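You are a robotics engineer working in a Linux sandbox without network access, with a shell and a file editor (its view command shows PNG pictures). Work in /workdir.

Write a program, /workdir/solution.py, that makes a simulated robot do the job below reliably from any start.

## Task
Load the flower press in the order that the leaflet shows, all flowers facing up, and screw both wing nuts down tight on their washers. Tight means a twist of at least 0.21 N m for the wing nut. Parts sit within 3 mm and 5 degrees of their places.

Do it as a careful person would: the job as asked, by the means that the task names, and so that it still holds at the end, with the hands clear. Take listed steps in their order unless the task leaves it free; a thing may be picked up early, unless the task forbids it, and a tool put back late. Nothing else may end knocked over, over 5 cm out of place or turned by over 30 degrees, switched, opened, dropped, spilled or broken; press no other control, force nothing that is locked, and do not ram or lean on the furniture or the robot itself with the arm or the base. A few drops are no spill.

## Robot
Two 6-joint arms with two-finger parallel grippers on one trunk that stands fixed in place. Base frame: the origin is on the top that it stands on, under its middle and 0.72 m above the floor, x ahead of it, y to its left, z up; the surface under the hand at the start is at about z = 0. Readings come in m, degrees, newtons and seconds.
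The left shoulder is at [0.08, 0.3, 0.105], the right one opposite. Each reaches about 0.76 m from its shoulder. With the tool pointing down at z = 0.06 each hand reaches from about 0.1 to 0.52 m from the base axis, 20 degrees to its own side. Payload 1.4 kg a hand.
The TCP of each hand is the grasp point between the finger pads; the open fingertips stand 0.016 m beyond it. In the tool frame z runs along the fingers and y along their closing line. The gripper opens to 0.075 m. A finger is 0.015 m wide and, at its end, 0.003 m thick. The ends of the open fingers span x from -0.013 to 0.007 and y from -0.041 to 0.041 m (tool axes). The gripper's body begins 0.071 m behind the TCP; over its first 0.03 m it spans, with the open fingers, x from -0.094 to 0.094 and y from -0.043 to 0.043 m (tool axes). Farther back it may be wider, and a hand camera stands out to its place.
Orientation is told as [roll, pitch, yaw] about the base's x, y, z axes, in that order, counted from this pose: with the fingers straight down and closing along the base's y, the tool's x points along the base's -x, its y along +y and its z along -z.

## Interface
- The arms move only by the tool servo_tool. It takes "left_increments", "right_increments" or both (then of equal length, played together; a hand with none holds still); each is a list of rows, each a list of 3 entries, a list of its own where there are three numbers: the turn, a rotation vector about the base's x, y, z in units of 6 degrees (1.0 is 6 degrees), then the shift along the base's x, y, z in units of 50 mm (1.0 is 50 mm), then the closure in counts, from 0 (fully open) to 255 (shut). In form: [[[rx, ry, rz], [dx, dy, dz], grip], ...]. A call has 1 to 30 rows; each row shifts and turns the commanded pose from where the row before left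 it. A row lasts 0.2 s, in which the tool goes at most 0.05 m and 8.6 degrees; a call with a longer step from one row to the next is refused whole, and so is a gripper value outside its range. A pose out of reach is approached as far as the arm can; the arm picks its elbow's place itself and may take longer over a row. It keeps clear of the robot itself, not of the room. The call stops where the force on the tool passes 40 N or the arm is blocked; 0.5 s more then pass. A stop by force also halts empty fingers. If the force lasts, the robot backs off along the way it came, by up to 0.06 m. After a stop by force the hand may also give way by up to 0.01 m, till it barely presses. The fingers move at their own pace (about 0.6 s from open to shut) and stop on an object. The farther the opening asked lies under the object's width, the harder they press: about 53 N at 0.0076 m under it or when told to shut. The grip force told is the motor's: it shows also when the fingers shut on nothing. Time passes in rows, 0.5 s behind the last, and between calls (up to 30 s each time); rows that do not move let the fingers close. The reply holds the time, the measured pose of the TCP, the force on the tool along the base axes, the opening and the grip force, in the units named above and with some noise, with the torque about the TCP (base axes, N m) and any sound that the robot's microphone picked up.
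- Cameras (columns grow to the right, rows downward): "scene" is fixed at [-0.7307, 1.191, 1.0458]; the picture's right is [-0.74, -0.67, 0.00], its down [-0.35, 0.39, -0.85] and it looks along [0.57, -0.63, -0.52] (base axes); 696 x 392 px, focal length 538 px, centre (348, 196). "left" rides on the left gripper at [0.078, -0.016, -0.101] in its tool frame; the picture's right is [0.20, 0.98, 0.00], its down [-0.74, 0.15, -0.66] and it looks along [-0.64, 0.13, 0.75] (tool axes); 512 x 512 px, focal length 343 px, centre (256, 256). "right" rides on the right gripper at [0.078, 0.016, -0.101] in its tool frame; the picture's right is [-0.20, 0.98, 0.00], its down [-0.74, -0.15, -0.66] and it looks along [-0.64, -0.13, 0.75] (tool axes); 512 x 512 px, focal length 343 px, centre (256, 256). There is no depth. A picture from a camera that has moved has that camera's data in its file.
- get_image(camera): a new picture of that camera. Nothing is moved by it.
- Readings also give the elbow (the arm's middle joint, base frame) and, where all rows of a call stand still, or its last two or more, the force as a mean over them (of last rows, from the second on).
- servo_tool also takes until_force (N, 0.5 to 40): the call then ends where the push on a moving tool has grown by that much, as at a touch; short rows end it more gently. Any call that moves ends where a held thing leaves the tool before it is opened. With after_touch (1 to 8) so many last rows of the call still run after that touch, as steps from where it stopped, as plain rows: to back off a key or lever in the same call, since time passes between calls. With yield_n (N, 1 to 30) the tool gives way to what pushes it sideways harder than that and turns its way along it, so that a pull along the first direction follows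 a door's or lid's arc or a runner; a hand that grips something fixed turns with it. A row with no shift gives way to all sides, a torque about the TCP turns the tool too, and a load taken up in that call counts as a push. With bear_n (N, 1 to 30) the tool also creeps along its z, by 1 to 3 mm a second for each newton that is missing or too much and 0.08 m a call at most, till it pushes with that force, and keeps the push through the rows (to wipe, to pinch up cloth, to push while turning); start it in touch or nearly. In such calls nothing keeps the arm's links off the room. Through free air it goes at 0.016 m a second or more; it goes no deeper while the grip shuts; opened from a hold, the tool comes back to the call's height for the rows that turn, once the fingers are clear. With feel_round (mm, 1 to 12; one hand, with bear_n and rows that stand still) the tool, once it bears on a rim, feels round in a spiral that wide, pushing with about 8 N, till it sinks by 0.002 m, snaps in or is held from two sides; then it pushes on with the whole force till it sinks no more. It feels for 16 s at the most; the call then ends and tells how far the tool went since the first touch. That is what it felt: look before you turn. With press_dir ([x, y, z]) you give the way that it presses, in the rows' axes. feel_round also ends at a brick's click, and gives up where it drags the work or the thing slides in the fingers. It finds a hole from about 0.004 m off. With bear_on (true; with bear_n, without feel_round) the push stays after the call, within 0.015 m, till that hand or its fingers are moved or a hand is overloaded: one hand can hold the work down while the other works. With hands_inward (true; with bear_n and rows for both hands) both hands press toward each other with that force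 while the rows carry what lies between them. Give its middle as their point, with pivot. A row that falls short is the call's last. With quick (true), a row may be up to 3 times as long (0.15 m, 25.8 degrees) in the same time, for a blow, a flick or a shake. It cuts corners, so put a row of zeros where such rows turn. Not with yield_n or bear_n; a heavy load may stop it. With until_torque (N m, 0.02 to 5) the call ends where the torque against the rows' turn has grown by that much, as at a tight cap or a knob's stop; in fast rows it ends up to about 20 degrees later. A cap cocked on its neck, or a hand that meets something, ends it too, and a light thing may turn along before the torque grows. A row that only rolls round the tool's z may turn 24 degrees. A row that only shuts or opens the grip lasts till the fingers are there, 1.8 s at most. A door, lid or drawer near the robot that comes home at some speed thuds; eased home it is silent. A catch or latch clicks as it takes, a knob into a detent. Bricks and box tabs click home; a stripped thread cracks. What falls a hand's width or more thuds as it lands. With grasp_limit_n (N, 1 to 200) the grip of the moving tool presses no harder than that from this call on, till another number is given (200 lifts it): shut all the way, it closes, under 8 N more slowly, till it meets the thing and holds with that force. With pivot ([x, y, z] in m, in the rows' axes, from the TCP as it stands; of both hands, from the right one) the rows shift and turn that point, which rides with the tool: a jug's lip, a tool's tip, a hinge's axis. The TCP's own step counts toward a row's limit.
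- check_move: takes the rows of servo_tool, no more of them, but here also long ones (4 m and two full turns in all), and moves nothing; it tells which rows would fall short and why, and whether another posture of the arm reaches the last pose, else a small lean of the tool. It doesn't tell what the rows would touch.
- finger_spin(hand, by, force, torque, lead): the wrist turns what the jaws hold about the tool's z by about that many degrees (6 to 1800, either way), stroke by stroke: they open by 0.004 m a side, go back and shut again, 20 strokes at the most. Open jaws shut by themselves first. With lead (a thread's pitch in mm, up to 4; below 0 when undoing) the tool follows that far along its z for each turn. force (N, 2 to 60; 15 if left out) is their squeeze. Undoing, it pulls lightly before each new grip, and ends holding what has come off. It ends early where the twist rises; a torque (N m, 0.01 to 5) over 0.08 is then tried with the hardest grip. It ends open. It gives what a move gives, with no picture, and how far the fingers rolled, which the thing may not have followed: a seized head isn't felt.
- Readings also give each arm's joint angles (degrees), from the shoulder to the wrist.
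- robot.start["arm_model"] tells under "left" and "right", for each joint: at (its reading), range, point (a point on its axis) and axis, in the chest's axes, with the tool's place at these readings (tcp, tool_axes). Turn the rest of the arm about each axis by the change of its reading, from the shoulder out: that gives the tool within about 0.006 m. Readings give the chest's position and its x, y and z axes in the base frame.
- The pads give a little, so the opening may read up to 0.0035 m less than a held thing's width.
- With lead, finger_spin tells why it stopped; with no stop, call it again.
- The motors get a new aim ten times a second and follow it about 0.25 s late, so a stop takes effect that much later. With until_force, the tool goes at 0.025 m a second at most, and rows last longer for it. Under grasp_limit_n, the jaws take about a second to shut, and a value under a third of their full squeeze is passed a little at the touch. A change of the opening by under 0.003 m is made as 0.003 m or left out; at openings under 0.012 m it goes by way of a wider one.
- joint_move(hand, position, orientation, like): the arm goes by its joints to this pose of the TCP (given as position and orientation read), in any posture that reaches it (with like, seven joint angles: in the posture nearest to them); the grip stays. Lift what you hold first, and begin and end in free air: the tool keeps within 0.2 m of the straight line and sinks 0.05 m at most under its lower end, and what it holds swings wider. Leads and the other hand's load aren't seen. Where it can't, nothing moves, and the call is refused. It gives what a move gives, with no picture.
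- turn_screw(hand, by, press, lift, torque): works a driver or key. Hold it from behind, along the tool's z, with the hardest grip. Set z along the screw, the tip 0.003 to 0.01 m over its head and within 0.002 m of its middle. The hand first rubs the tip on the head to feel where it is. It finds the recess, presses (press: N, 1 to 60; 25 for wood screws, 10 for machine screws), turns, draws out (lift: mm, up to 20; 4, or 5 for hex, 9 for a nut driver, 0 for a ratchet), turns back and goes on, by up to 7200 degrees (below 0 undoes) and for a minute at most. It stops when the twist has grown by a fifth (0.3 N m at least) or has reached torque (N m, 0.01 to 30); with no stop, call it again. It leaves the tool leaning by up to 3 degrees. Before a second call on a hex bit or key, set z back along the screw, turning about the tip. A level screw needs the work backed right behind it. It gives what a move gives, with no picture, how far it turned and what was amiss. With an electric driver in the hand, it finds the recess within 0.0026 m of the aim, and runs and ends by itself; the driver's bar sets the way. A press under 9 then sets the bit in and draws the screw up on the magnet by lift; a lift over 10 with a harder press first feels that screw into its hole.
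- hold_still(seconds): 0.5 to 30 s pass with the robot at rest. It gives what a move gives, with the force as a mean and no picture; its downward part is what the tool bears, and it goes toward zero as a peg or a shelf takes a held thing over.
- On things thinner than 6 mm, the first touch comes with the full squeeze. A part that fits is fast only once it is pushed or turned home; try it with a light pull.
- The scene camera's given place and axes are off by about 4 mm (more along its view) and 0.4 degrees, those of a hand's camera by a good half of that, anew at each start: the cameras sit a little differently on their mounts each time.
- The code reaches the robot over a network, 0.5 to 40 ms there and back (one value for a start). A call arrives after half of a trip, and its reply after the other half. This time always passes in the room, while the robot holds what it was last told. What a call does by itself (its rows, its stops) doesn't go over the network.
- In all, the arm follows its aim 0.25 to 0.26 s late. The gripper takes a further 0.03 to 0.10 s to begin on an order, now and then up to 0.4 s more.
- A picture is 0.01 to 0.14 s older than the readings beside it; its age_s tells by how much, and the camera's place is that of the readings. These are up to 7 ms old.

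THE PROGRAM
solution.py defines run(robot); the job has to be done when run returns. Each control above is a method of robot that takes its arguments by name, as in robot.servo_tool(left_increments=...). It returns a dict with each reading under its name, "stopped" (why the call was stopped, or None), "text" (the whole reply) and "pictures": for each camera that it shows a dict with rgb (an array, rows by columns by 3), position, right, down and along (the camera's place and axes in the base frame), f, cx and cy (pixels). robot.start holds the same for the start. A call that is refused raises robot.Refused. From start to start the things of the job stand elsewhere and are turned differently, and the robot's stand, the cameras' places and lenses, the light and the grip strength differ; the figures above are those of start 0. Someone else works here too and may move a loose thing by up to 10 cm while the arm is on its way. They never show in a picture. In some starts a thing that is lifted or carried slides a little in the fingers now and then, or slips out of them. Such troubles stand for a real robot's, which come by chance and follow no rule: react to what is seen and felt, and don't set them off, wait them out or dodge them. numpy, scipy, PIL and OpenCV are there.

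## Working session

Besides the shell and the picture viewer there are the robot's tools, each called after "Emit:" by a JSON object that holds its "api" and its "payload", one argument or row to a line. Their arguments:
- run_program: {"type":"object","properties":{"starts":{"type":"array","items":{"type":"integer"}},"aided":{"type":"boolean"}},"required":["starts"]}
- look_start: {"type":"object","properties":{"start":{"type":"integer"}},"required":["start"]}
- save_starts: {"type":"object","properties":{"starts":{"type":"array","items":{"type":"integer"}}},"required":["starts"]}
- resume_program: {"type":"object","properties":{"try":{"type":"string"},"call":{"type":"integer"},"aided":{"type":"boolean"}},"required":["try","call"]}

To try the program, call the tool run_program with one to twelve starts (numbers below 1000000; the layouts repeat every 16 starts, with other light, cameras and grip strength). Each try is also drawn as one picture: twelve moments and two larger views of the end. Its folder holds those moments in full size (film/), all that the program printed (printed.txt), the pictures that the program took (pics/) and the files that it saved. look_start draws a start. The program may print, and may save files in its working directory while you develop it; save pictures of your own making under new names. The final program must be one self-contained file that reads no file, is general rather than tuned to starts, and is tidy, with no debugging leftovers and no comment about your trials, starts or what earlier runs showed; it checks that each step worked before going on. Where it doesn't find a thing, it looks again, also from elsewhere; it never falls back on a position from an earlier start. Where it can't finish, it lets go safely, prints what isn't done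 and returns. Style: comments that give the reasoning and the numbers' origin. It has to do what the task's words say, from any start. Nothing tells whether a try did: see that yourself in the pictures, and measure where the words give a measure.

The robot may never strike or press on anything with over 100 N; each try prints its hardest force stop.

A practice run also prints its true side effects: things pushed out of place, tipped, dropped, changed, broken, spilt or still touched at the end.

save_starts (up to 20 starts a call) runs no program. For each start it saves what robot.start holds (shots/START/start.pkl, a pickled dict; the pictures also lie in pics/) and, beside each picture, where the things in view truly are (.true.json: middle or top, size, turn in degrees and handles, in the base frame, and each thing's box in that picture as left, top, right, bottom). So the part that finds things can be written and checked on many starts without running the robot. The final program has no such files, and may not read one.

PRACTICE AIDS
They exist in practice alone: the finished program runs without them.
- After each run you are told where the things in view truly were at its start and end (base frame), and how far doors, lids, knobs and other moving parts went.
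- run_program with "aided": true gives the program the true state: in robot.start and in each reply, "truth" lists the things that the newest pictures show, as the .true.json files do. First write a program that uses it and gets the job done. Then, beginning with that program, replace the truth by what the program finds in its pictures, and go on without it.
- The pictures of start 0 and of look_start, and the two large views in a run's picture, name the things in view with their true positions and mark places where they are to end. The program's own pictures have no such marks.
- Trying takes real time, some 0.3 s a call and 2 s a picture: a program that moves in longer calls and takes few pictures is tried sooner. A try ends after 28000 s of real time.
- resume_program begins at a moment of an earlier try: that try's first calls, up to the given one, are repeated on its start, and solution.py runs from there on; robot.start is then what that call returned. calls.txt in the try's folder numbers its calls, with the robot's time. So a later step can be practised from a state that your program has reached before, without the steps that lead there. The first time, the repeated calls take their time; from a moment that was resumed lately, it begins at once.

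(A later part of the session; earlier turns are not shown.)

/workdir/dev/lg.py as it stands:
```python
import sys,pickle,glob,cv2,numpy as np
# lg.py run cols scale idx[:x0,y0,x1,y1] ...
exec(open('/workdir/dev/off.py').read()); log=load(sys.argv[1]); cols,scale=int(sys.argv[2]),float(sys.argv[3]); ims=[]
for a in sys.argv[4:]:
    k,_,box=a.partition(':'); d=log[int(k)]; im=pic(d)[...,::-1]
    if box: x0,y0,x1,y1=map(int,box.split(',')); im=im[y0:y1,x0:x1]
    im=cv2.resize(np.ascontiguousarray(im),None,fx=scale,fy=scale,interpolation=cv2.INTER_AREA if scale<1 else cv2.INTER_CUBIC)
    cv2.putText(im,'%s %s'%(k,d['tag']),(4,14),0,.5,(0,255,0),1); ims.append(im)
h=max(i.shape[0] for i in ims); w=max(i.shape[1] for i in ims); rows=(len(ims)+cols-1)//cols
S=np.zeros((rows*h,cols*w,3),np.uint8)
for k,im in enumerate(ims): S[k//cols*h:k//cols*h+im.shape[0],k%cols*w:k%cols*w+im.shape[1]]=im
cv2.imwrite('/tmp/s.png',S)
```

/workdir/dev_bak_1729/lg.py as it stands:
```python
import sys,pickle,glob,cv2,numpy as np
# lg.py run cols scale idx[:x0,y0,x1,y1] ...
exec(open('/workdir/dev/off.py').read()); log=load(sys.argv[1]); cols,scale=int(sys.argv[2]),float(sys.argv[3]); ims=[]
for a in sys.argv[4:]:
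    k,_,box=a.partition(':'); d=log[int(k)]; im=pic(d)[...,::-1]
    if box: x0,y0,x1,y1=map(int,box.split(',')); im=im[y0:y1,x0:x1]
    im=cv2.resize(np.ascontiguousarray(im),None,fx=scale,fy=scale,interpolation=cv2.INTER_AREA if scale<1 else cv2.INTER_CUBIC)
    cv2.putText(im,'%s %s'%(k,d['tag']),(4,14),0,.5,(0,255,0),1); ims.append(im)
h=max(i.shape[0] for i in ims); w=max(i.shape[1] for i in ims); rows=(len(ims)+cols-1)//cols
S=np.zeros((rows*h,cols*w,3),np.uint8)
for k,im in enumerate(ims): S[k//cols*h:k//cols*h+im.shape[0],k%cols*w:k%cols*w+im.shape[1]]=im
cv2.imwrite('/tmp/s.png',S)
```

Emit:
{"api": "run_program", "payload": {
  "starts": [108,109,110,98]
}}

```text
start 108: the program ran to its end; ended at 349 s after 302 calls; force stops 0; side effects: none; picture: runs/027_start108/film.png
truly, at the start (base frame, m): corrugated card pad middle [0.275, 0.395, 0.017], turned 0.0 degrees; flower blotter middle [0.275, 0.023, 0.016], turned 0.0 degrees; corrugated card pad middle [0.275, 0.477, 0.017], turned 0.0 degrees; flower blotter middle [0.275, -0.059, 0.016], turned 0.0 degrees; corrugated card pad middle [0.275, 0.559, 0.017], turned 0.0 degrees; flower blotter middle [0.275, 0.105, 0.016], turned 0.0 degrees; flower press lid middle [0.275, -0.14, 0.02], turned 0.0 degrees; flower press base middle [0.275, 0.25, 0.033], turned -90.0 degrees; project board middle [0.275, 0.25, 0.008], turned -90.0 degrees; leaflet middle [0.521, 0.223, 0.273], turned -84.0 degrees; badge shell middle [0.725, -0.28, 0.143], turned 90.0 degrees; badge shell middle [0.725, -0.355, 0.143], turned 90.0 degrees; badge shell middle [0.725, -0.43, 0.143], turned 90.0 degrees; round gift tag middle [0.715, -0.132, 0.154], turned 90.0 degrees; ink pad middle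 [0.75, 0.15, 0.148], turned -90.0 degrees
truly, at the end (base frame, m): corrugated card pad middle [0.275, 0.25, 0.026], turned -90.0 degrees; flower blotter middle [0.276, 0.25, 0.029], turned -90.0 degrees; corrugated card pad middle [0.276, 0.25, 0.032], turned -90.0 degrees; flower blotter middle [0.276, 0.25, 0.034], turned -90.0 degrees; corrugated card pad middle [0.275, 0.25, 0.037], turned -90.0 degrees; flower press lid middle [0.275, 0.25, 0.044], turned -90.0 degrees; washer middle [0.275, 0.168, 0.05], turned -90.0 degrees; washer middle [0.275, 0.333, 0.05], turned -90.0 degrees; wing nut middle [0.12, 0.224, 0.005], turned 137.0 degrees; wing nut middle [0.218, 0.265, 0.011], turned -92.0 degrees; flower press base middle [0.275, 0.25, 0.033], turned -90.0 degrees; project board middle [0.275, 0.25, 0.008], turned -90.0 degrees; leaflet middle [0.521, 0.223, 0.273], turned -84.0 degrees

start 109: the program ran to its end; ended at 1332 s after 943 calls; force stops 0; side effects: none; picture: runs/027_start109/film.png
truly, at the start (base frame, m): corrugated card pad middle [0.275, 0.195, 0.017], turned 0.0 degrees; flower blotter middle [0.275, -0.177, 0.016], turned 0.0 degrees; corrugated card pad middle [0.275, 0.277, 0.017], turned 0.0 degrees; flower blotter middle [0.275, -0.259, 0.016], turned 0.0 degrees; corrugated card pad middle [0.275, 0.359, 0.017], turned 0.0 degrees; flower blotter middle [0.275, -0.095, 0.016], turned 0.0 degrees; corrugated card pad middle [0.275, 0.441, 0.017], turned 0.0 degrees; flower press lid middle [0.275, -0.34, 0.02], turned 0.0 degrees; wing nut middle [0.144, -0.041, 0.006], turned -60.0 degrees; wing nut middle [0.069, 0.044, 0.005], turned 76.0 degrees; flower press base middle [0.275,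 0.05, 0.033], turned -90.0 degrees; project board middle [0.275, 0.05, 0.008], turned -90.0 degrees; leaflet middle [0.518, 0.081, 0.273], turned -85.0 degrees; yellow t-shirt middle [0.14, 0.64, 0.032], its own corners (two of the hem, then the upper outer ends) [[0.144, 0.561, 0.001], [0.141, 0.633, 0.001], [0.244, 0.679, 0.001], [0.065, 0.579, 0.001]], the middle of its top edge [0.165, 0.734, 0.002], 21% lying open; gift tag rack middle [0.715, -0.26, 0.147], turned 90.0 degrees; round gift tag middle [0.715, -0.332, 0.154], turned 90.0 degrees
truly, at the end (base frame, m): corrugated card pad middle [0.275, 0.051, 0.02], turned -90.0 degrees; corrugated card pad middle [0.274, 0.051, 0.026], turned -90.0 degrees; flower blotter middle [0.274, 0.051, 0.029], turned -90.0 degrees; corrugated card pad middle [0.272, 0.225, 0.019], turned -36.0 degrees; flower blotter middle [0.275, 0.195, 0.016], turned -1.0 degrees; corrugated card pad middle [0.274, 0.05, 0.032], turned -90.0 degrees; flower press lid middle [0.275, -0.34, 0.02], turned 0.0 degrees; washer middle [0.19, 0.025, 0.017], turned -90.0 degrees; wing nut middle [0.144, -0.041, 0.006], turned -60.0 degrees; wing nut middle [0.069, 0.044, 0.005], turned 76.0 degrees; flower press base middle [0.275, 0.051, 0.033], turned -90.0 degrees; project board middle [0.275, 0.05, 0.008], turned -90.0 degrees; leaflet middle [0.518, 0.081, 0.273], turned -85.0 degrees
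Trying again: the yellow lies where neither hand gets at it.
Trying again: the yellow has slipped out of the right hand.
Trying again: the pad has slipped out of the left hand.
Trying again: the purple was missed by the left hand.
Trying again: no purple is to be found.
Trying again: no purple is to be found.
Trying again: no purple is to be found.
Trying again: no purple is to be found.
Trying again: no purple is to be found.
TROUBLE laying the purple has failed 6 times 943

start 110: the program ran to its end; ended at 409 s after 364 calls; force stops 0; side effects: none; picture: runs/027_start110/film.png
truly, at the start (base frame, m): corrugated card pad middle [0.275, 0.195, 0.017], turned 0.0 degrees; flower blotter middle [0.275, -0.177, 0.016], turned 0.0 degrees; corrugated card pad middle [0.275, 0.277, 0.017], turned 0.0 degrees; flower blotter middle [0.275, -0.259, 0.016], turned 0.0 degrees; corrugated card pad middle [0.275, 0.359, 0.017], turned 0.0 degrees; flower blotter middle [0.275, -0.095, 0.016], turned 0.0 degrees; corrugated card pad middle [0.275, 0.441, 0.017], turned 0.0 degrees; flower press lid middle [0.275, -0.34, 0.02], turned 0.0 degrees; wing nut middle [0.213, 0.103, 0.011], turned -68.0 degrees; wing nut middle [0.144, 0.09, 0.006], turned 32.0 degrees; flower press base middle [0.275, 0.05, 0.033], turned -90.0 degrees; project board middle [0.275, 0.05, 0.008], turned -90.0 degrees; leaflet middle [0.518, 0.072, 0.273], turned -91.0 degrees; project board middle [0.085, 0.338, -0.156], turned -90.0 degrees; yellow t-shirt middle [0.14, 0.64, 0.032], its own corners (two of the hem, then the upper outer ends) [[0.144, 0.561, 0.001], [0.141, 0.633, 0.001], [0.244, 0.679, 0.001], [0.065, 0.579, 0.001]], the middle of its top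 edge [0.165, 0.734, 0.002], 21% lying open; gift tag rack middle [0.715, -0.26, 0.147], turned 90.0 degrees
truly, at the end (base frame, m): corrugated card pad middle [0.276, 0.05, 0.02], turned -90.0 degrees; flower blotter middle [0.276, 0.05, 0.023], turned -90.0 degrees; corrugated card pad middle [0.276, 0.05, 0.026], turned -90.0 degrees; flower blotter middle [0.276, 0.05, 0.029], turned -90.0 degrees; corrugated card pad middle [0.276, 0.049, 0.032], turned -90.0 degrees; flower blotter middle [0.276, 0.05, 0.034], turned -90.0 degrees; corrugated card pad middle [0.274, 0.049, 0.037], turned -90.0 degrees; flower press lid middle [0.276, 0.049, 0.044], turned -90.0 degrees; washer middle [0.275, -0.033, 0.05], turned -90.0 degrees; washer middle [0.275, 0.132, 0.05], turned -90.0 degrees; wing nut middle [0.213, 0.103, 0.011], turned -68.0 degrees; wing nut middle [0.144, 0.09, 0.006], turned 32.0 degrees; flower press base middle [0.275, 0.05, 0.033], turned -90.0 degrees; project board middle [0.275, 0.05, 0.008], turned -90.0 degrees; leaflet middle [0.518, 0.072, 0.273], turned -91.0 degrees; project board middle [0.085, 0.338, -0.156], turned -90.0 degrees

start 98: the program ran to its end; ended at 685 s after 568 calls; force stops 0; side effects: none; picture: runs/027_start98/film.png
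truly, at the start (base frame, m): corrugated card pad middle [0.275, 0.195, 0.017], turned 0.0 degrees; flower blotter middle [0.275, -0.177, 0.016], turned 0.0 degrees; corrugated card pad middle [0.275, 0.277, 0.017], turned 0.0 degrees; flower blotter middle [0.275, -0.259, 0.016], turned 0.0 degrees; corrugated card pad middle [0.275, 0.359, 0.017], turned 0.0 degrees; flower blotter middle [0.275, -0.095, 0.016], turned 0.0 degrees; corrugated card pad middle [0.275, 0.441, 0.017], turned 0.0 degrees; flower press lid middle [0.275, -0.34, 0.02], turned 0.0 degrees; wing nut middle [0.08, 0.009, 0.005], turned -26.0 degrees; flower press base middle [0.275, 0.05, 0.033], turned -90.0 degrees; project board middle [0.275, 0.05, 0.008], turned -90.0 degrees; leaflet middle [0.528, 0.051, 0.273], turned -83.0 degrees; project board middle [0.085, 0.338, -0.156], turned -90.0 degrees; yellow t-shirt middle [0.14, 0.64, 0.032], its own corners (two of the hem, then the upper outer ends) [[0.144, 0.561, 0.001], [0.141, 0.633, 0.001], [0.244, 0.679, 0.001], [0.065, 0.579, 0.001]], the middle of its top edge [0.165, 0.734, 0.002], 21% lying open; gift tag rack middle [0.715, -0.26, 0.147], turned 90.0 degrees; round gift tag middle [0.715, -0.26, 0.154], turned 90.0 degrees
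truly, at the end (base frame, m): corrugated card pad middle [0.275, 0.051, 0.02], turned -90.0 degrees; flower blotter middle [0.275, 0.05, 0.023], turned -90.0 degrees; corrugated card pad middle [0.276, 0.051, 0.026], turned -90.0 degrees; flower blotter middle [0.275, 0.051, 0.029], turned -90.0 degrees; corrugated card pad middle [0.276, 0.051, 0.032], turned -90.0 degrees; flower blotter middle [0.274, 0.051, 0.034], turned -90.0 degrees; corrugated card pad middle [0.275, 0.05, 0.037], turned -90.0 degrees; flower press lid middle [0.276, 0.05, 0.044], turned -90.0 degrees; washer middle [0.276, -0.033, 0.05], turned -90.0 degrees; washer middle [0.275, 0.133, 0.05], turned -90.0 degrees; wing nut middle [0.187, 0.066, 0.011], turned -117.0 degrees; wing nut middle [0.08, 0.009, 0.005], turned -26.0 degrees; flower press base middle [0.275, 0.05, 0.033], turned -90.0 degrees; project board middle [0.275, 0.05, 0.008], turned -90.0 degrees; leaflet middle [0.528, 0.051, 0.273], turned -83.0 degrees; project board middle [0.085, 0.338, -0.156], turned -90.0 degrees
Trying again: the left hand does not reach [-0.04 -0.23  0.05].
Trying again: the left hand does not reach [-0.04 -0.23  0.05].
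Trying again: the left hand does not reach [-0.04 -0.23  0.05].
Trying again: the yellow was missed by the left hand.
Trying again: the pad is no longer where it was.
```

```bash
cd /workdir/runs && grep -v -e ' note ' 027_start109/debug.txt | cut -c1-200 | sed -n '9,140p'
```

```text
[9 #35] look 10 l calibrate [0.04 0.16 0.03 0.89 0.38 0.43]
[13 #43] press [  0.     0.   -90.    -0.07  -0.09   0.  ] 0.6
[13 #43] SURVEY [('pink', [-1.0, -227.0, 18.0]), ('yellow', [-2.0, -309.0, 19.0]), ('purple', [0.0, -146.0, 18.0]), ('pad', [-0.0, 227.0, 19.0]), ('pad', [-1.0, 391.0, 20.0]), ('pad', [-0.0, 309.0, 20
[13 #46] look 14 l read_order UNFIXED
[14 #46] leaflet [268.51  40.79 369.54   3.7   31.5 ] [0.7  0.94 0.72 0.75 0.84 0.79 0.76 0.77 0.86 0.73]
[14 #46] [[0.11, 0.29, 0.88], [0.04, 0.16, 0.14], [0.1, 0.26, 0.76], [0.03, 0.09, 0.3], [0.1, 0.29, 0.91], [0.1, 0.21, 0.11], [0.09, 0.27, 0.84]] [1. 1. 1.]
[14 #47] ORDER ['pad', 'pink', 'pad', 'yellow', 'pad', 'purple', 'pad', 'lid'] 74.4
[14 #47] checkpoint read 47
[14 #48] grip left pad True 15 0 [-20.34 145.68  28.15] 42
[15 #51] hover pad [  0.2   -0.06   0.02  -0.31 145.06  19.19] 0.78
[15 #53] closed [-0.16  0.13  0.32  1.38  0.62  1.01] 0.0536 10.6
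[16 #54] gripped [ 0.07 -0.48 -0.17  0.73  0.43 -0.17] 0.76 [  -0.1  -165.32   -0.55  -19.3    -0.03   12.61]
[17 #58] track [ -0.1   -0.06 -90.04  -0.07   0.82  71.74] slip [-0.08  0.03 -0.04 -0.03  0.01 -0.  ] 0.74 0.74
[18 #61] track [  0.2    0.18 -89.98  -0.88   0.05  57.83] slip [-0.    0.04 -0.01 -0.05 -0.02  0.05] 0.73 0.73
[18 #61] entered [-0.86  0.13 -0.74  0.16] [-4.81 -5.57]
[19 #68] placed pad [ 0.06  0.18 -0.37 -0.7   0.84  0.36] 0.65 pad
[19 #68] press [  0.     0.   -90.01   0.42  -0.2    0.  ] 0.56
[19 #68] DONE laying the pad 96.4
[19 #69] grip left pink True 28 0 [ -23.73 -226.81   27.39] 14
[20 #72] hover pink [   0.03   -0.02    0.07   -0.25 -226.92   17.01] 0.79
[20 #76] closed [ 0.21  0.05 -0.16 -0.31 -0.39 -1.33] 0.0536 6.1
[21 #77] gripped [-0.08 -0.01  0.1   0.19 -0.85  0.03] 0.75 [  -0.1  -152.12    0.38  -15.57   -0.02   20.59]
[22 #82] track [  2.56   2.54 -90.12  -1.36   0.96  67.54] slip [-0.14  3.34 -0.11 -0.06 -0.06 -2.75] 0.61 0.14
[23 #87] track [  2.44   2.47 -89.83  -0.2    0.97  56.15] slip [ 0.06  3.09  0.01  0.04  0.03 -1.11] 0.63 0.12
[23 #87] entered [-0.88  1.15 -0.36  1.4 ] [-0.3  -9.38]
[24 #89] track [  1.91   1.82 -90.08  -1.18   1.56  54.17] slip [-0.06  1.69 -0.11  0.04 -0.03 -0.48] 0.53 0.33
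[24 #89] entered [-1.52  1.77 -1.67  1.92] [ -3.36 -10.28]
[25 #96] placed pink [ 0.08  0.22  0.28  0.17 -0.07  0.64] 0.71 pink
[25 #96] press [  0.    -0.   -89.99   0.43  -0.61   0.  ] 0.63
[25 #96] DONE laying the pink 126.2
[25 #97] grip left pad True 15 0 [-20.67 227.15  28.11] 37
[26 #100] hover pad [  0.33  -0.09   0.03  -0.44 227.2   19.41] 0.77
[26 #103] closed [-0.15  0.41  0.    1.57  1.29  0.22] 0.0536 6.1
[27 #104] gripped [-0.12 -0.   -0.46  0.2   1.5  -0.1 ] 0.76 [   0.49 -165.63   -0.43  -19.48   -0.17   13.47]
[28 #108] track [ -0.01   0.61 -90.15  -1.31   1.81  72.49] slip [-0.16  0.03  0.02 -0.04  0.05  0.03] 0.74 0.74
[29 #121] track [  0.45   0.65 -89.91  -0.23  -0.5   60.5 ] slip [-0.08  0.64  0.02  0.04  0.06 -0.24] 0.73 0.73
[29 #121] entered [-0.82  0.14 -0.54  0.18] [-1.44 -3.45]
[30 #123] track [  0.08   0.94 -89.71  -1.07   1.12  56.25] slip [-0.14  0.05  0.01 -0.05 -0.02  0.03] 0.67 0.67
[30 #123] entered [-1.98  1.74 -1.1   1.79] [-5.79 -7.73]
[31 #129] placed pad [ 0.14  0.28  0.03 -2.04 -1.94  0.67] 0.63 pad
[31 #129] press [  0.    -0.   -89.96  -0.46  -0.19   0.  ] 0.56
[31 #129] DONE laying the pad 159.3
[31 #131] grip right yellow True 15 0 [ -22.44 -309.28   29.07] 32
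[31 #132] grip left purple True 15 0 [ -20.81 -146.05   28.11] 19
[31 #133] move to [  0.   0.   0.   0. 145.  18.]
[32 #136] hover purple [   0.19   -0.21   -0.06   -0.18 -145.06   17.  ] 0.82
[32 #141] closed [ 0.18 -0.12 -0.19 -0.7  -1.18 -1.37] 0.0536 5.2
[33 #142] gripped [-0.27  0.03 -0.03  0.4  -0.97  0.54] 0.8 [   0.26 -165.19    0.07  -17.69   -0.12   16.62]
[34 #146] track [ -0.29   0.37   0.17  -1.61 145.67  39.99] slip [-0.16  0.01 -0.02 -0.05  0.01  0.1 ] 0.8 0.8
[34 #155] grip right yellow True 15 0 [ -22.44 -309.28   29.07] 32
[34 #155] RECOVER the yellow lies where neither hand gets at it
[35 #157] placed yellow [ 0.06  0.3  -0.03 -1.69 -1.06 -1.36] 0.62 pad
[36 #162] grip right yellow True 15 0 [ -21.14 -308.74   27.86] 32
[36 #163] move to [   0.    0.    0.    0. -145.   18.]
[37 #166] hover yellow [  -0.74   -0.46   -0.13   -0.04 -308.92   17.03] 0.79
[37 #169] closed [-0.13 -0.1  -0.01 -0.46 -0.27  0.21] 0.0536 4.0
[38 #170] gripped [ 0.1  -0.07  0.02  0.03 -0.21  0.11] 0.78 [  -0.13 -165.47    0.12  -17.21    0.1    14.81]
[38 #172] RECOVER the yellow has slipped out of the right hand
[39 #175] placed yellow [ 0.06  0.32 -0.04 -1.74 -1.07 -1.3 ] 0.61 pad
[40 #180] grip right yellow True 15 0 [ -14.14 -307.18   27.3 ] 33
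[40 #181] move to [   0.    0.    0.    0. -145.   18.]
[41 #184] hover yellow [  -0.7    -0.31    0.04    6.7  -307.32   17.21] 0.78
[41 #187] closed [-0.19 -0.02 -0.22 -0.64  0.74 -0.3 ] 0.0536 4.1
[42 #188] gripped [ 0.15 -0.04 -0.17  0.22  1.36 -0.02] 0.79 [   0.89 -165.25   -0.19  -16.69   -0.1    15.6 ]
[43 #192] track [  -0.03    0.41   -0.15   -2.27 -145.49   37.65] slip [ 0.12  0.05 -0.04 -0.01 -0.02 -0.01] 0.77 0.77
[43 #198] grip left yellow True 15 0 [ -20.85 -145.     28.63] 22
[44 #201] hover yellow [  -0.05   -0.13   -0.3    -0.58 -146.84   17.14] 0.81
[44 #208] closed [-0.09  0.03  0.2   0.61  1.68 -1.09] 0.0536 6.9
[45 #209] gripped [-0.08 -0.06 -0.77  0.61  1.41  0.87] 0.79 [   0.8  -165.35   -0.31  -19.04   -0.24   15.68]
[46 #213] track [ -0.33   0.11 -90.13  -2.24   3.06  70.35] slip [-0.08  0.    0.01 -0.05  0.01  0.08] 0.65 0.65
[47 #219] track [ -1.41  -1.96 -90.21  -2.06   1.11  58.7 ] slip [ 0.38 -2.24  0.02 -0.09  0.01  0.94] 0.59 0.35
[47 #219] entered [-1.23  1.15 -1.93  1.29] [-5.38  0.78]
[48 #221] track [ -0.5   -0.15 -89.94  -2.4    2.42  68.29] slip [ 0.12 -0.06 -0.02  0.02 -0.   -0.04] 0.65 0.65
[49 #227] track [ -1.44  -1.26 -89.91  -1.58   1.27  57.59] slip [ 0.12 -1.81  0.09 -0.04  0.02  0.59] 0.66 0.63
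[49 #227] entered [-1.25  1.35 -0.92  1.46] [-5.8  -1.33]
[50 #229] track [ -0.79   0.01 -90.07  -1.37   0.45  56.74] slip [-0.14 -0.14 -0.03 -0.05 -0.04  0.27] 0.67 0.67
[50 #229] entered [-0.85  0.56 -0.99  0.63] [-5.   -3.67]
[51 #235] placed yellow [ 0.08  0.14 -0.07 -1.53 -0.85  0.46] 0.64 yellow
[51 #235] press [  0.    -0.   -90.    -0.5    0.05   0.  ] 0.61
[51 #235] DONE laying the yellow 297.0
[51 #236] grip left pad True 15 0 [-20.62 309.41  28.24] 39
[52 #239] hover pad [  0.14  -0.13   0.01  -0.45 309.17  19.45] 0.76
[52 #246] closed [ 0.21  0.07  0.38 -1.09  1.61 -0.51] 0.0536 5.3
[53 #247] gripped [-0.04  0.04 -0.43  0.28  0.83 -0.11] 0.76 [  -0.05 -165.27    0.15  -16.68   -0.02   14.25]
[53 #250] RECOVER the pad has slipped out of the left hand
[54 #252] placed pad [ 0.36  0.45 -0.02 -2.52  0.05  5.31] 0.42 yellow
[54 #253] grip left pad True 15 0 [-21.1  390.92  28.85] 42
[55 #256] hover pad [  0.19  -0.36   0.15  -0.42 391.08  19.26] 0.67
[55 #259] closed [ 0.02  0.13  0.17 -0.45  0.19  0.01] 0.0536 10.9
[56 #260] gripped [ 0.02 -0.29  0.08  0.38 -0.37 -0.41] 0.66 [  -0.39 -165.49    0.05  -17.3     0.02   13.43]
[57 #264] track [  1.78   2.12 -90.09  -0.78   1.69  69.21] slip [ 0.03  2.15 -0.08  0.03  0.03 -2.08] 0.69 0.46
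[58 #270] track [  1.49   1.55 -89.91  -1.51   0.25  59.54] slip [ 0.05  1.89 -0.04  0.05 -0.01 -0.47] 0.69 0.48
[58 #270] entered [-1.16  0.27 -0.87  0.39] [-0.63 -6.28]
[59 #272] track [  0.01   0.42 -89.96  -1.32   1.9   56.57] slip [-0.03  0.   -0.02 -0.01 -0.01  0.01] 0.65 0.65
[59 #272] entered [-0.95  1.85 -0.73  1.88] [-5.99 -6.87]
[60 #278] placed pad [ 0.    0.06  0.23 -0.81 -0.83 -0.06] 0.61 pad
[60 #278] press [  0.    -0.   -89.92  -0.53   0.49   0.  ] 0.56
[60 #278] DONE laying the pad 344.5
[60 #279] grip left purple True 15 0 [-20.85 145.    28.63] 42
[61 #282] hover purple [  0.    -0.04  -0.99  -1.09 145.61  17.17] 0.52
[61 #289] closed [-4.31  1.06  1.7   6.45 16.88 -4.88] 0.0276 4.4
[61 #290] RECOVER the purple was missed by the left hand
[62 #293] placed purple [-0.    0.14  0.16 -0.46 -0.84 -1.9 ] 0.61 pad
[71 #333] look 72 r look_at [-0.32  0.02  0.22 -2.79  0.35  0.02]
[75 #351] look 76 r look_at UNFIXED
[76 #355] look 77 r look_at UNFIXED
[85 #390] look 86 l look_at [ 0.97 -0.42 -0.15 -1.34 -3.27 -0.87]
[87 #401] look 88 l look_at UNFIXED
[91 #419] look 92 r look_at UNFIXED
[92 #419] RECOVER no purple is to be found
[93 #423] placed purple [ 0.02  0.07  0.18 -0.47 -0.82 -1.88] 0.63 pad
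[106 #481] look 107 r look_at UNFIXED
[107 #485] look 108 r look_at UNFIXED
[116 #520] look 117 l look_at [ 1.43 -0.36 -0.08 -1.53 -4.8  -1.36]
[118 #531] look 119 l look_at UNFIXED
[121 #545] look 122 r look_at [-0.39 -0.16 -0.65 -2.55  1.62 -0.71]
[122 #549] look 123 r look_at UNFIXED
[123 #549] RECOVER no purple is to be found
[124 #553] placed purple [ 0.02  0.13  0.15 -0.45 -0.8  -1.95] 0.62 pad
[137 #611] look 138 r look_at UNFIXED
[138 #615] look 139 r look_at UNFIXED
[147 #650] look 148 l look_at [ 1.54 -0.38 -0.11 -1.6  -5.4  -1.65]
[149 #661] look 150 l look_at UNFIXED
[153 #679] look 154 r look_at UNFIXED
[154 #679] RECOVER no purple is to be found
[155 #683] placed purple [ 0.02  0.09  0.17 -0.45 -0.8  -1.95] 0.63 pad
[168 #741] look 169 r look_at UNFIXED
[169 #745] look 170 r look_at UNFIXED
[178 #780] look 179 l look_at [ 1.63 -0.32 -0.17 -1.41 -5.97 -1.97]
[180 #791] look 181 l look_at UNFIXED
[184 #809] look 185 r look_at UNFIXED
[185 #809] RECOVER no purple is to be found
```

```bash
cd /workdir/dev && python3 lg.py 027_start109 3 0.8 53:0,0,512,390 55:0,0,512,390 61:0,0,512,390 63:0,0,512,390 64:0,0,512,390 65:0,0,512,390; cd ../runs;  sed -n '/^#24[6-9] /,/^#25[1] /p' 027_start109/replies.txt | cut -c1-420 | head -14; grep -A1 -e '^#17[0-3] '  027_start109/replies.txt | cut -c1-420
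```

```text
#246 servo_tool {'left_increments': ([0.0, 0.0, 0.0, 0.0, 0.0, 0.0], 1, 255), 'grasp_limit_n': 8}
   stopped=None time_s: 309.6 | left_position: [0.255, 0.3551, 0.0249] | left_orientation: [-0.9, -9.1, 2.0] | left_force: [0.3, 0.1, -0.2] | left_mean force: [-2.13, -1.01, -1.05] | left_wrist_torque: [-0.03, 0.04, -0.03] | left_gripper_width: 0.0536 | left_finger_force: 5.3 | left_joint angles: [-15.3, -9.6, 0.0, 135.8, 45.2, 87.0, -13.2] | left joints allow a turn about the tool's z of: [110.0, -140.0]
#247 get_image {'camera': 'left'}
   stopped=None 
#248 servo_tool {'left_increments': ([-0.32, -0.29, -0.03, -0.88, 3.16, 69.47], 5, 255)}
   stopped=None time_s: 311.2 | left_position: [0.2572, 0.3594, 0.0932] | left_orientation: [-0.7, -9.6, 2.5] | left_force: [0.7, -2.1, -3.0] | left_wrist_torque: [0.04, -0.06, 0.05] | left_gripper_width: 0.0536 | left_finger_force: 5.5 | left_joint angles: [-16.3, -13.4, 0.0, 122.7, 61.6, 87.0, -13.6] | left joints allow a turn about the tool's z of: [110.0, -140.0]
#249 servo_tool {'left_increments': ([-2.87, 1.14, -90.93, 24.49, -271.35, -0.16], 13, 255)}
   stopped='stopped in row 9 (left hand): the held thing left the tool; the commanded pose is now the measured one' time_s: 313.7 | left_position: [0.2692, 0.1794, 0.0944] | left_orientation: [-3.1, -9.6, -57.5] | left_force: [0.2, 0.4, 0.9] | left_wrist_torque: [0.06, 0.07, 0.04] | left_gripper_width: 0.0376 | left_finger_force: 0.0 | left_joint angles: [29.8, -4.4, 0.0, 114.9, 62.4, 82.8, -27.4] | left joints allow
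#250 servo_tool {'left_increments': ([0.0, 0.0, 0.0, 0.0, 0.0, 0.0], 4, 255)}
   stopped=None time_s: 315.0 | left_position: [0.2694, 0.1797, 0.0944] | left_orientation: [-3.0, -9.6, -57.4] | left_force: [-0.4, -0.2, -0.1] | left_mean force: [0.02, 0.5, 0.14] | left_wrist_torque: [0.01, -0.03, 0.0] | left_gripper_width: 0.0168 | left_finger_force: 0.0 | left_joint angles: [29.8, -4.4, 0.0, 114.9, 62.4, 82.9, -27.4] | left joints allow a turn about the tool's z of: [90.0, -160.0]
#251 servo_tool {'left_increments': ([4.5, 1.43, -30.83, 11.66, -67.49, 4.67], 7, 255)}
#170 get_image {'camera': 'right'}
   stopped=None 
#171 servo_tool {'right_increments': ([0.84, 0.2, 0.35, -1.03, 0.6, 68.78], 5, 255)}
   stopped='stopped in row 5 (right hand): the held thing left the tool; the commanded pose is now the measured one' time_s: 222.7 | right_position: [0.2555, -0.2517, 0.1028] | right_orientation: [2.6, -19.3, -0.4] | right_force: [0.6, -0.2, -1.5] | right_wrist_torque: [-0.02, -0.05, -0.04] | right_gripper_width: 0.0408 | right_finger_force: 0.0 | right_joint angles: [12.7, -24.7, 0.0, 128.7, 56.6, 91.8, 12.4] | righ
#172 servo_tool {'right_increments': ([0.0, 0.0, 0.0, 0.0, 0.0, 0.0], 4, 255)}
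   stopped=None time_s: 224.0 | right_position: [0.2555, -0.2519, 0.1027] | right_orientation: [2.5, -19.4, -0.4] | right_force: [0.3, 0.1, 0.5] | right_mean force: [0.36, 0.39, -0.35] | right_wrist_torque: [-0.04, -0.04, -0.01] | right_gripper_width: 0.02 | right_finger_force: 0.0 | right_joint angles: [12.7, -24.7, 0.0, 128.7, 56.6, 91.9, 12.4] | right joints allow a turn about the tool's z of: [110.0, -140.0]
#173 servo_tool {'right_increments': ([5.74, 18.01, -44.85, -17.88, -220.56, 27.69], 10, 255)}
   stopped=None time_s: 226.6 | right_position: [0.2382, -0.4738, 0.1304] | right_orientation: [0.5, -0.8, -44.9] | right_force: [-4.0, 3.1, -3.2] | right_wrist_torque: [-0.08, -0.04, 0.01] | right_gripper_width: 0.0 | right_finger_force: 9.5 | right_joint angles: [-44.7, 3.8, 0.0, 99.4, 76.1, 89.5, 0.2] | right joints allow a turn about the tool's z of: [120.0, -120.0]
```

View /tmp/s.png

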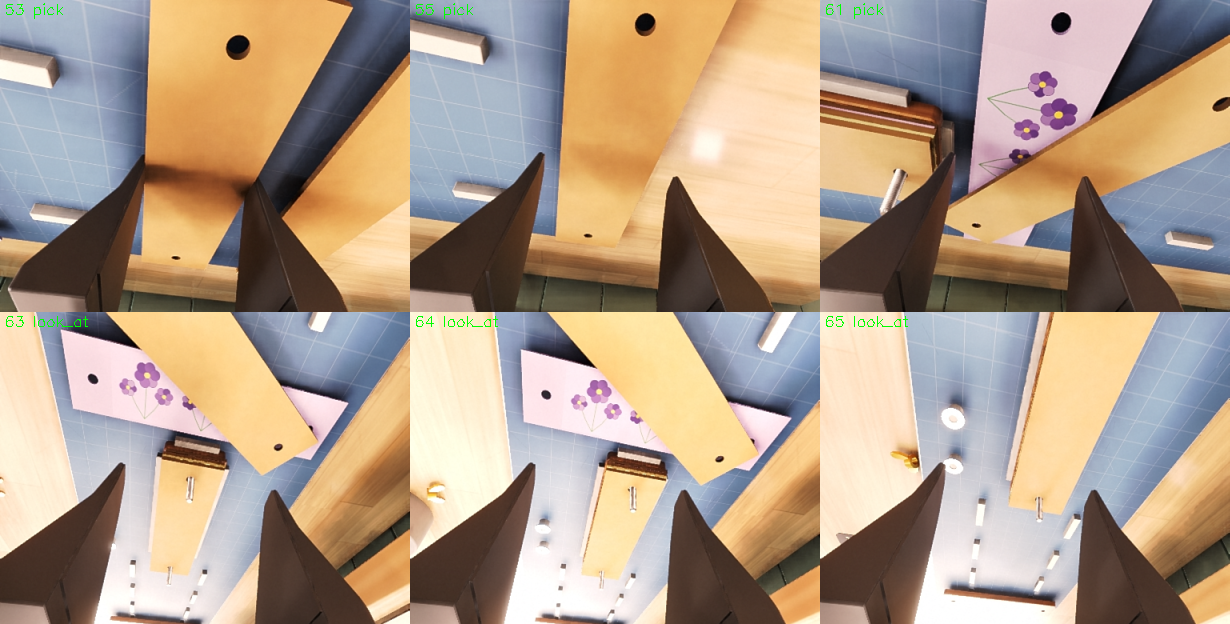

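```bash
cd /workdir/runs && grep -v -e ' note ' 027_start98/debug.txt | cut -c1-170 | awk '/DONE laying the pad/{n++} n>=1' | sed -n '1,200p' | grep -v -e 'closed' -e gripped -e ' press '
```

```text
[21 #77] DONE laying the pad 106.2
[21 #78] grip left pink True 15 0 [ -39.   -226.93   27.22] 12
[21 #79] RECOVER the left hand does not reach [-0.04 -0.23  0.05]
[22 #81] placed pink [-0.02  0.32  0.27 -1.63  0.04 -1.31] 0.63 pad
[22 #82] grip left pink True 15 0 [ -39.   -226.93   27.22] 12
[22 #83] RECOVER the left hand does not reach [-0.04 -0.23  0.05]
[23 #85] placed pink [ 0.02  0.32  0.24 -1.67  0.06 -1.33] 0.66 pad
[23 #86] grip left pink True 15 0 [ -39.   -226.93   27.22] 12
[23 #87] RECOVER the left hand does not reach [-0.04 -0.23  0.05]
[24 #89] placed pink [-0.08  0.29  0.28 -1.67  0.05 -1.37] 0.62 pad
[24 #90] grip left pink True 15 0 [ -39.   -226.93   27.22] 12
[25 #93] hover pink [   0.06    0.03    0.04   -0.25 -226.91   17.09] 0.74
[27 #106] track [  0.59   1.46 -90.42   0.76   5.42  75.06] slip [-0.71  1.36 -0.14 -2.84 -0.27  3.61] 0.6 0.31
[28 #117] track [  0.08   0.21 -90.11   1.11  -0.    55.25] slip [ 0.06 -0.07 -0.01  0.18  0.09 -0.23] 0.55 0.54
[28 #117] entered [ 0.78 -0.04  0.54 -0.01] [-5.28 -5.97]
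[29 #123] placed pink [ 0.08  0.27 -0.03 -0.94 -0.08  0.62] 0.66 pink
[29 #123] DONE laying the pink 162.7
[29 #124] grip left pad True 15 0 [-20.77 226.99  28.24] 33
[30 #127] hover pad [  0.24  -0.05  -0.01  -0.45 227.18  19.47] 0.7
[32 #138] track [  0.14  -0.13 -89.96   2.89   2.2   70.51] slip [ 0.09 -0.01 -0.04  0.02  0.   -0.12] 0.64 0.64
[33 #152] track [ -0.03   0.05 -89.89   1.19   1.29  59.06] slip [ 0.14 -0.13 -0.02  0.05 -0.01 -0.07] 0.66 0.66
[33 #152] entered [0.68 1.09 1.06 1.12] [-3.84 -3.98]
[34 #159] placed pad [-0.02 -0.42  0.11 -0.94 -0.96  0.39] 0.53 pad
[34 #159] DONE laying the pad 198.9
[34 #161] grip right yellow True 15 0 [ -21.25 -309.07   27.99] 34
[34 #162] move to [   0.    0.    0.    0. -227.   18.]
[35 #165] hover yellow [  -0.02   -0.29   -0.11   -0.18 -309.08   16.98] 0.87
[37 #172] track [  -0.36    0.49    0.12    0.53 -228.17   38.28] slip [-0.21  0.08 -0.03  0.    0.01 -0.02] 0.85 0.84
[37 #179] grip left yellow True 15 0 [ -38.85 -227.     28.63] 11
[37 #182] look 38 l pick [-0.04 -0.04 -0.27 -2.64  0.74 -1.49]
[38 #182] hover yellow [  -0.02    0.03    0.04   -0.62 -227.94   17.27] 0.75
[38 #190] RECOVER the yellow was missed by the left hand
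[39 #194] placed yellow [-0.11 -0.3  -0.02 -1.16 -0.2  -1.39] 0.53 pad
[40 #199] grip right yellow True 15 1 [ -20.82 -240.41   27.85] 38
[40 #200] move to [   0.    0.    0.    0. -227.   18.]
[41 #203] hover yellow [   0.16   -0.42    1.55    0.04 -240.25   17.03] 0.85
[43 #214] track [  -0.33    0.51    0.17   -0.87 -226.4    38.64] slip [-0.1   0.04  0.02  0.01  0.03 -0.01] 0.84 0.84
[43 #221] grip left yellow True 28 0 [ -23.16 -227.     27.71] 20
[44 #224] hover yellow [   0.16   -0.17   -0.11   -0.14 -226.46   17.18] 0.74
[46 #237] track [ -0.08  -0.37 -90.18   0.44   3.11  68.68] slip [ 0.01  0.02 -0.   -0.03  0.   -0.03] 0.62 0.62
[47 #248] track [  0.04  -0.1  -89.92   0.34   2.03  54.77] slip [ 0.05 -0.17  0.01 -0.01 -0.    0.02] 0.55 0.55
[47 #248] entered [0.77 1.96 0.87 1.96] [-6.26 -6.21]
[48 #254] placed yellow [-0.01  0.11  0.07 -1.58 -0.88  0.36] 0.55 yellow
[48 #254] DONE laying the yellow 314.6
[48 #255] grip left pad True 15 0 [-20.89 309.4   28.67] 34
[49 #258] hover pad [  0.48  -0.07   0.02  -0.44 309.08  19.49] 0.69
[51 #270] track [  0.19  -0.04 -90.2    2.31   1.57  70.63] slip [ 0.04  0.02 -0.02 -0.    0.02 -0.11] 0.63 0.63
[52 #282] track [  0.2    0.03 -89.92   0.3    0.22  58.99] slip [ 0.26 -0.06 -0.03  0.08 -0.01 -0.1 ] 0.66 0.66
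[52 #282] entered [0.65 0.18 0.84 0.21] [-3.68 -4.21]
[53 #288] placed pad [-0.05  0.23  0.1  -1.52 -0.79 -0.16] 0.55 pad
[53 #288] DONE laying the pad 349.8
[53 #289] grip left purple True 15 0 [ -20.71 -145.76   27.54] 29
[54 #292] hover purple [   0.13   -0.13   -0.02   -0.24 -145.05   17.09] 0.76
[56 #299] track [  0.32   0.3  -89.94  -0.2    3.48  66.84] slip [-0.06  0.05  0.03 -0.08  0.02  0.07] 0.56 0.56
[57 #309] track [ -0.79   1.12 -89.84   0.1    0.98  57.43] slip [-1.25  0.25  0.11 -0.71 -0.18  1.  ] 0.51 0.49
[57 #309] entered [0.87 0.14 0.67 0.17] [-4.64 -4.42]
[58 #315] placed purple [-0.16  0.23 -0.14 -1.37 -0.11  0.08] 0.55 purple
[58 #315] DONE laying the purple 378.0
[63 #335] grip left pad True 15 -90 [-112.94  132.48   47.63] 33
[64 #338] hover pad [  -4.59    5.15  -89.85 -115.44  107.18   39.83] 0.13
[64 #338] RECOVER the pad is no longer where it was
[65 #342] placed pad [ 0.06  0.34 -0.13 -0.52 -0.27  1.96] 0.32 purple
[71 #368] grip left pad True 15 0 [-21.03 391.6   28.56] 42
[72 #372] hover pad [  0.01  -0.35   0.17  -0.52 391.05  19.44] 0.61
[74 #384] track [  0.16  -0.33 -90.15   3.03  -1.21  71.92] slip [ 0.24  0.02 -0.    0.05  0.04 -0.21] 0.63 0.63
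[75 #391] track [  0.31  -0.41 -89.88   0.91  -0.11  58.84] slip [ 0.42 -0.17  0.01  0.06  0.02 -0.04] 0.61 0.61
[75 #391] entered [ 0.35 -0.2   0.54 -0.17] [-4.11 -4.08]
[76 #397] placed pad [-0.04  0.2  -0.03 -0.46 -0.98 -0.6 ] 0.52 pad
[76 #397] DONE laying the pad 488.6
[87 #449] look 88 l look_at [ 0.79  1.22  0.22  3.91 -4.07  3.05]
[88 #453] look 89 r look_at [-0.31 -0.71 -0.3  -0.88  2.64 -5.64]
[89 #454] grip right lid True 15 0 [ -17.35 -390.41   28.65] 34
[89 #455] move to [   0.    0.    0.    0. -145.   26.]
[90 #458] hover lid [  -0.02   -0.73   -0.02    1.44 -390.45   23.71] 0.65
[92 #469] track [  -0.17    0.94   -0.28    0.43 -143.66   46.07] slip [ 0.17  0.49 -0.26 -0.7   0.13  1.17] 0.75 0.63
[92 #475] grip left lid True 15 0 [ -19.55 -145.     31.8 ] 30
[93 #478] hover lid [  -0.31   -0.18   -0.27    1.18 -143.72   24.88] 0.7
[95 #489] track [ -0.5   -0.27 -89.28   5.69  -1.67  77.76] slip [-0.54  0.02  0.23 -0.06  0.34  0.1 ] 0.55 0.56
[96 #493] track [ -0.23   0.8  -89.74   0.58   0.35  66.28] slip [-0.58  0.27  0.29 -0.13  0.35  0.12] 0.58 0.56
[96 #493] entered [0.69 0.4  0.55 0.42] [-2.34 -3.21]
[97 #499] placed lid [-0.06  0.27 -0.23 -0.08  0.6  -0.51] 0.47 lid
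[97 #499] DONE laying the lid 624.1
[97 #499] checkpoint lid 499
[98 #504] grip left washer True 0 -90 [-85.12 -24.77  30.41] 34
[99 #508] hover washer [ -0.11  -0.05  -0.   -85.1  -24.88  17.61] 0.57
[101 #520] track [  0.41  -0.16   0.04   1.24 -81.06  68.76] slip [-0.38 -0.33 -0.    0.01  0.11  0.09] 0.57 0.57
[102 #534] track [ -0.01   0.11   0.2    0.35 -83.11  59.29] slip [-0.22 -0.1  -0.   -0.05  0.08  0.16] 0.68 0.68
[102 #534] entered [ 0.47 -0.15] [-1.45]
[103 #536] track [ -0.78   0.44   0.19   0.42 -83.3   57.6 ] slip [-0.94  0.27 -0.   -0.04  0.09  0.23] 0.67 0.66
[103 #536] entered [ 0.55 -0.36] [-3.19]
[104 #541] washer [-0.18 -0.03 -0.    0.5   0.56 -0.8 ] 0.6
[104 #541] DONE putting a washer on 661.1
[104 #542] grip left washer True 0 -90 [-85.08 -74.93  30.4 ] 30
[105 #545] hover washer [  0.08   0.04   0.   -85.12 -74.99  17.58] 0.57
[107 #557] track [ 0.68 -0.09 -0.4   1.84 83.43 68.29] slip [ 0.62 -0.24 -0.    0.06  0.11  0.06] 0.56 0.55
[108 #561] track [ 0.22 -0.38  0.11  0.3  83.58 59.21] slip [ 0.1  -0.58  0.    0.12  0.07  0.1 ] 0.68 0.68
[108 #561] entered [0.78 0.56] [-1.47]
[109 #563] track [-0.2  -0.39  0.12  0.42 83.56 57.65] slip [-0.3  -0.58  0.    0.06  0.07  0.1 ] 0.62 0.63
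[109 #563] entered [0.93 0.54] [-3.04]
[110 #568] washer [ 0.13  0.05 -0.    0.8   0.08 -0.31] 0.6
[110 #568] DONE putting a washer on 684.6
[110 #568] checkpoint washers 568
```

```bash
cd /workdir/runs && grep -A1 -E '^#(7[89]|8[0]|18[0-9]|190) '  027_start98/replies.txt | grep -v '^--' | sed 's/left_//g; s/| wrist_torque[^|]*//; s/| left joints allow.*//' | cut -c1-330; grep -E '#1(8[0-9]|90)\]|#3[123][0-9]\]' 027_start98/debug.txt | cut -c1-170
```

```text
#78 check_move {'increments': ([-5.99, 3.65, 90.47, -51.49, -270.93, -74.05], 4, 31)}
   stopped=None every row is in reach
#79 servo_tool {'increments': ([-4.67, 2.06, 91.11, -70.59, -213.59, -7.33], 14, 31)}
   stopped=None time_s: 110.0 | position: [0.2047, -0.1329, 0.0981] | orientation: [-3.1, -14.8, -4.3] | force: [-3.4, 11.1, -2.5] | gripper_width: 0.0658 | finger_force: 0.1 | joint angles: [71.0, 39.0, 0.0, 57.2, 74.8, 102.3, 65.4] 
#80 servo_tool {'increments': ([3.53, -2.49, -91.06, 71.24, 211.28, 5.02], 14, 31)}
   stopped=None time_s: 113.4 | position: [0.2791, 0.078, 0.1029] | orientation: [2.9, -13.9, -95.0] | force: [3.7, -4.3, 1.8] | gripper_width: 0.0658 | finger_force: 0.0 | joint angles: [46.7, 4.6, 0.0, 103.9, 60.0, 81.6, -47.0] 
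#180 servo_tool {'increments': ([3.29, -14.38, -49.76, -22.82, -633.41, -31.7], 17, 31)}
   stopped=None time_s: 228.7 | position: [0.2167, -0.1684, 0.0987] | orientation: [-4.7, -15.4, -2.1] | force: [-3.1, 7.8, -2.5] | gripper_width: 0.0658 | finger_force: 0.0 | joint angles: [71.1, 51.4, 0.0, 35.4, 83.1, 102.6, 67.3] 
#181 servo_tool {'increments': ([0.17, 0.25, -1.26, 9.03, -27.39, -46.39], 5, 31)}
   stopped=None time_s: 230.2 | position: [0.2275, -0.1928, 0.0507] | orientation: [-3.4, -15.3, -3.8] | force: [0.6, -4.1, 0.1] | gripper_width: 0.0658 | finger_force: 0.1 | joint angles: [71.0, 65.1, 0.0, 20.3, 85.3, 102.7, 65.6] 
#182 get_image {'camera': 'left'}
   stopped=None 
#183 servo_tool {'increments': ([-1.32, -0.12, 1.49, 1.82, -5.96, -16.17], 4, 31)}
   stopped=None time_s: 231.6 | position: [0.2267, -0.1915, 0.0327] | orientation: [-2.9, -15.0, -3.5] | force: [3.5, -11.3, 2.3] | gripper_width: 0.0658 | finger_force: 0.0 | joint angles: [71.0, 61.6, 0.0, 31.4, 78.4, 102.7, 66.1] 
#184 servo_tool {'increments': ([0.56, 0.18, -0.62, -1.81, 2.22, 1.46], 2, 31)}
   stopped=None time_s: 232.5 | position: [0.226, -0.1925, 0.0373] | orientation: [-3.4, -15.2, -3.4] | force: [1.1, -4.9, 1.3] | gripper_width: 0.0658 | finger_force: 0.1 | joint angles: [71.1, 61.2, 0.0, 31.2, 78.5, 102.7, 66.2] 
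#185 servo_tool {'increments': ([0.35, 0.13, -0.07, 0.15, 0.4, -3.3], 2, 31)}
   stopped=None time_s: 233.4 | position: [0.2254, -0.1911, 0.0339] | orientation: [-3.1, -15.1, -3.5] | force: [-2.7, 10.3, -2.7] | gripper_width: 0.0658 | finger_force: 0.1 | joint angles: [71.1, 60.6, 0.0, 33.0, 77.6, 102.6, 66.2] 
#186 servo_tool {'increments': ([0.18, 0.06, -0.03, 0.3, -0.12, -2.27], 2, 31)}
   stopped=None time_s: 234.3 | position: [0.2258, -0.1906, 0.0325] | orientation: [-3.0, -15.0, -3.5] | force: [-3.0, 7.8, -0.5] | gripper_width: 0.0658 | finger_force: 0.0 | joint angles: [71.0, 60.7, 0.0, 33.2, 77.5, 102.6, 66.2] 
#187 servo_tool {'increments': ([-0.0, 0.03, -0.08, -0.34, -0.11, -0.0], 2, 31)}
   stopped=None time_s: 235.3 | position: [0.2258, -0.1906, 0.0326] | orientation: [-3.0, -15.0, -3.5] | force: [-3.5, 6.7, -0.2] | gripper_width: 0.0658 | finger_force: 0.0 | joint angles: [71.0, 60.7, 0.0, 33.2, 77.5, 102.6, 66.2] 
#188 servo_tool {'increments': ([0.0, 0.01, -0.04, -0.19, -0.05, -0.0], 2, 31)}
   stopped=None time_s: 236.2 | position: [0.2259, -0.1911, 0.0326] | orientation: [-3.1, -15.0, -3.5] | force: [-3.7, 13.2, -3.2] | gripper_width: 0.0658 | finger_force: 0.0 | joint angles: [71.0, 60.8, 0.0, 33.1, 77.4, 102.6, 66.2] 
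#189 servo_tool {'increments': ([0.0, 0.0, 0.0, 0.0, 0.0, 0.0], 1, 255), 'grasp_limit_n': 5}
   stopped=None time_s: 238.7 | position: [0.2267, -0.1983, 0.0358] | orientation: [-4.5, -15.1, -3.0] | force: [-2.9, 11.6, 0.8] | mean force: [-1.81, 4.88, 1.6] | gripper_width: 0.0341 | finger_force: 3.7 | joint angles: [71.0, 61.9, 0.0, 30.3, 77.8, 102.2, 66.4] 
#190 servo_tool {'increments': ([0.0, 0.0, 0.0, 0.0, 0.0, 0.0], 1, 31)}
   stopped=None time_s: 239.6 | position: [0.225, -0.1941, 0.034] | orientation: [-3.4, -14.6, -3.4] | force: [-1.0, 3.6, 1.5] | mean force: [-1.95, 5.67, 0.94] | gripper_width: 0.066 | finger_force: 0.0 | joint angles: [71.1, 62.1, 0.0, 30.2, 78.8, 102.2, 66.3] 
[37 #182] look 38 l pick [-0.04 -0.04 -0.27 -2.64  0.74 -1.49]
[38 #182] hover yellow [  -0.02    0.03    0.04   -0.62 -227.94   17.27] 0.75
[38 #189] closed [ 1.37 -0.12 -0.44 -2.12 -6.57 -0.22] 0.0341 3.7
[38 #190] RECOVER the yellow was missed by the left hand
[58 #315] placed purple [-0.16  0.23 -0.14 -1.37 -0.11  0.08] 0.55 purple
[58 #315] press [  0.    -0.   -89.91   0.5    0.11   0.  ] 0.54
[58 #315] DONE laying the purple 378.0
[63 #332] note purple [  0.05  -0.06 -90.03  -0.81   1.54  36.03] 0.72 279 0 True
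[63 #332] note pad [  -4.92    4.97  -89.84 -113.87  112.15   38.97] 0.64 506 0 False
[63 #335] grip left pad True 15 -90 [-112.94  132.48   47.63] 33
[64 #338] hover pad [  -4.59    5.15  -89.85 -115.44  107.18   39.83] 0.13
[64 #338] RECOVER the pad is no longer where it was
```

```bash
cd /workdir/dev && python3 lg.py 027_start98 3 0.8 37:0,0,512,390 38:0,0,512,390 40:0,0,512,390 41:0,0,512,390 63:0,0,512,390 64:0,0,512,390; ls ../runs/027_start98/film; grep -n -E '^(18[0-9]|19[0-3])\b' ../runs/027_start98/calls.txt | cut -c1-200
```

```text
00_0s.png
01_37s.png
02_70s.png
03_105s.png
04_135s.png
05_169s.png
06_216s.png
07_270s.png
08_335s.png
09_465s.png
10_577s.png
11_685s.png
180:180 228.7 s servo_tool
181:181 230.2 s servo_tool
182:182 230.2 s get_image
183:183 231.6 s servo_tool
184:184 232.5 s servo_tool
185:185 233.4 s servo_tool
186:186 234.3 s servo_tool
187:187 235.3 s servo_tool
188:188 236.2 s servo_tool
189:189 238.7 s servo_tool
190:190 239.6 s servo_tool
191:191 240.8 s servo_tool
192:192 242.3 s servo_tool
193:193 245.9 s servo_tool
```

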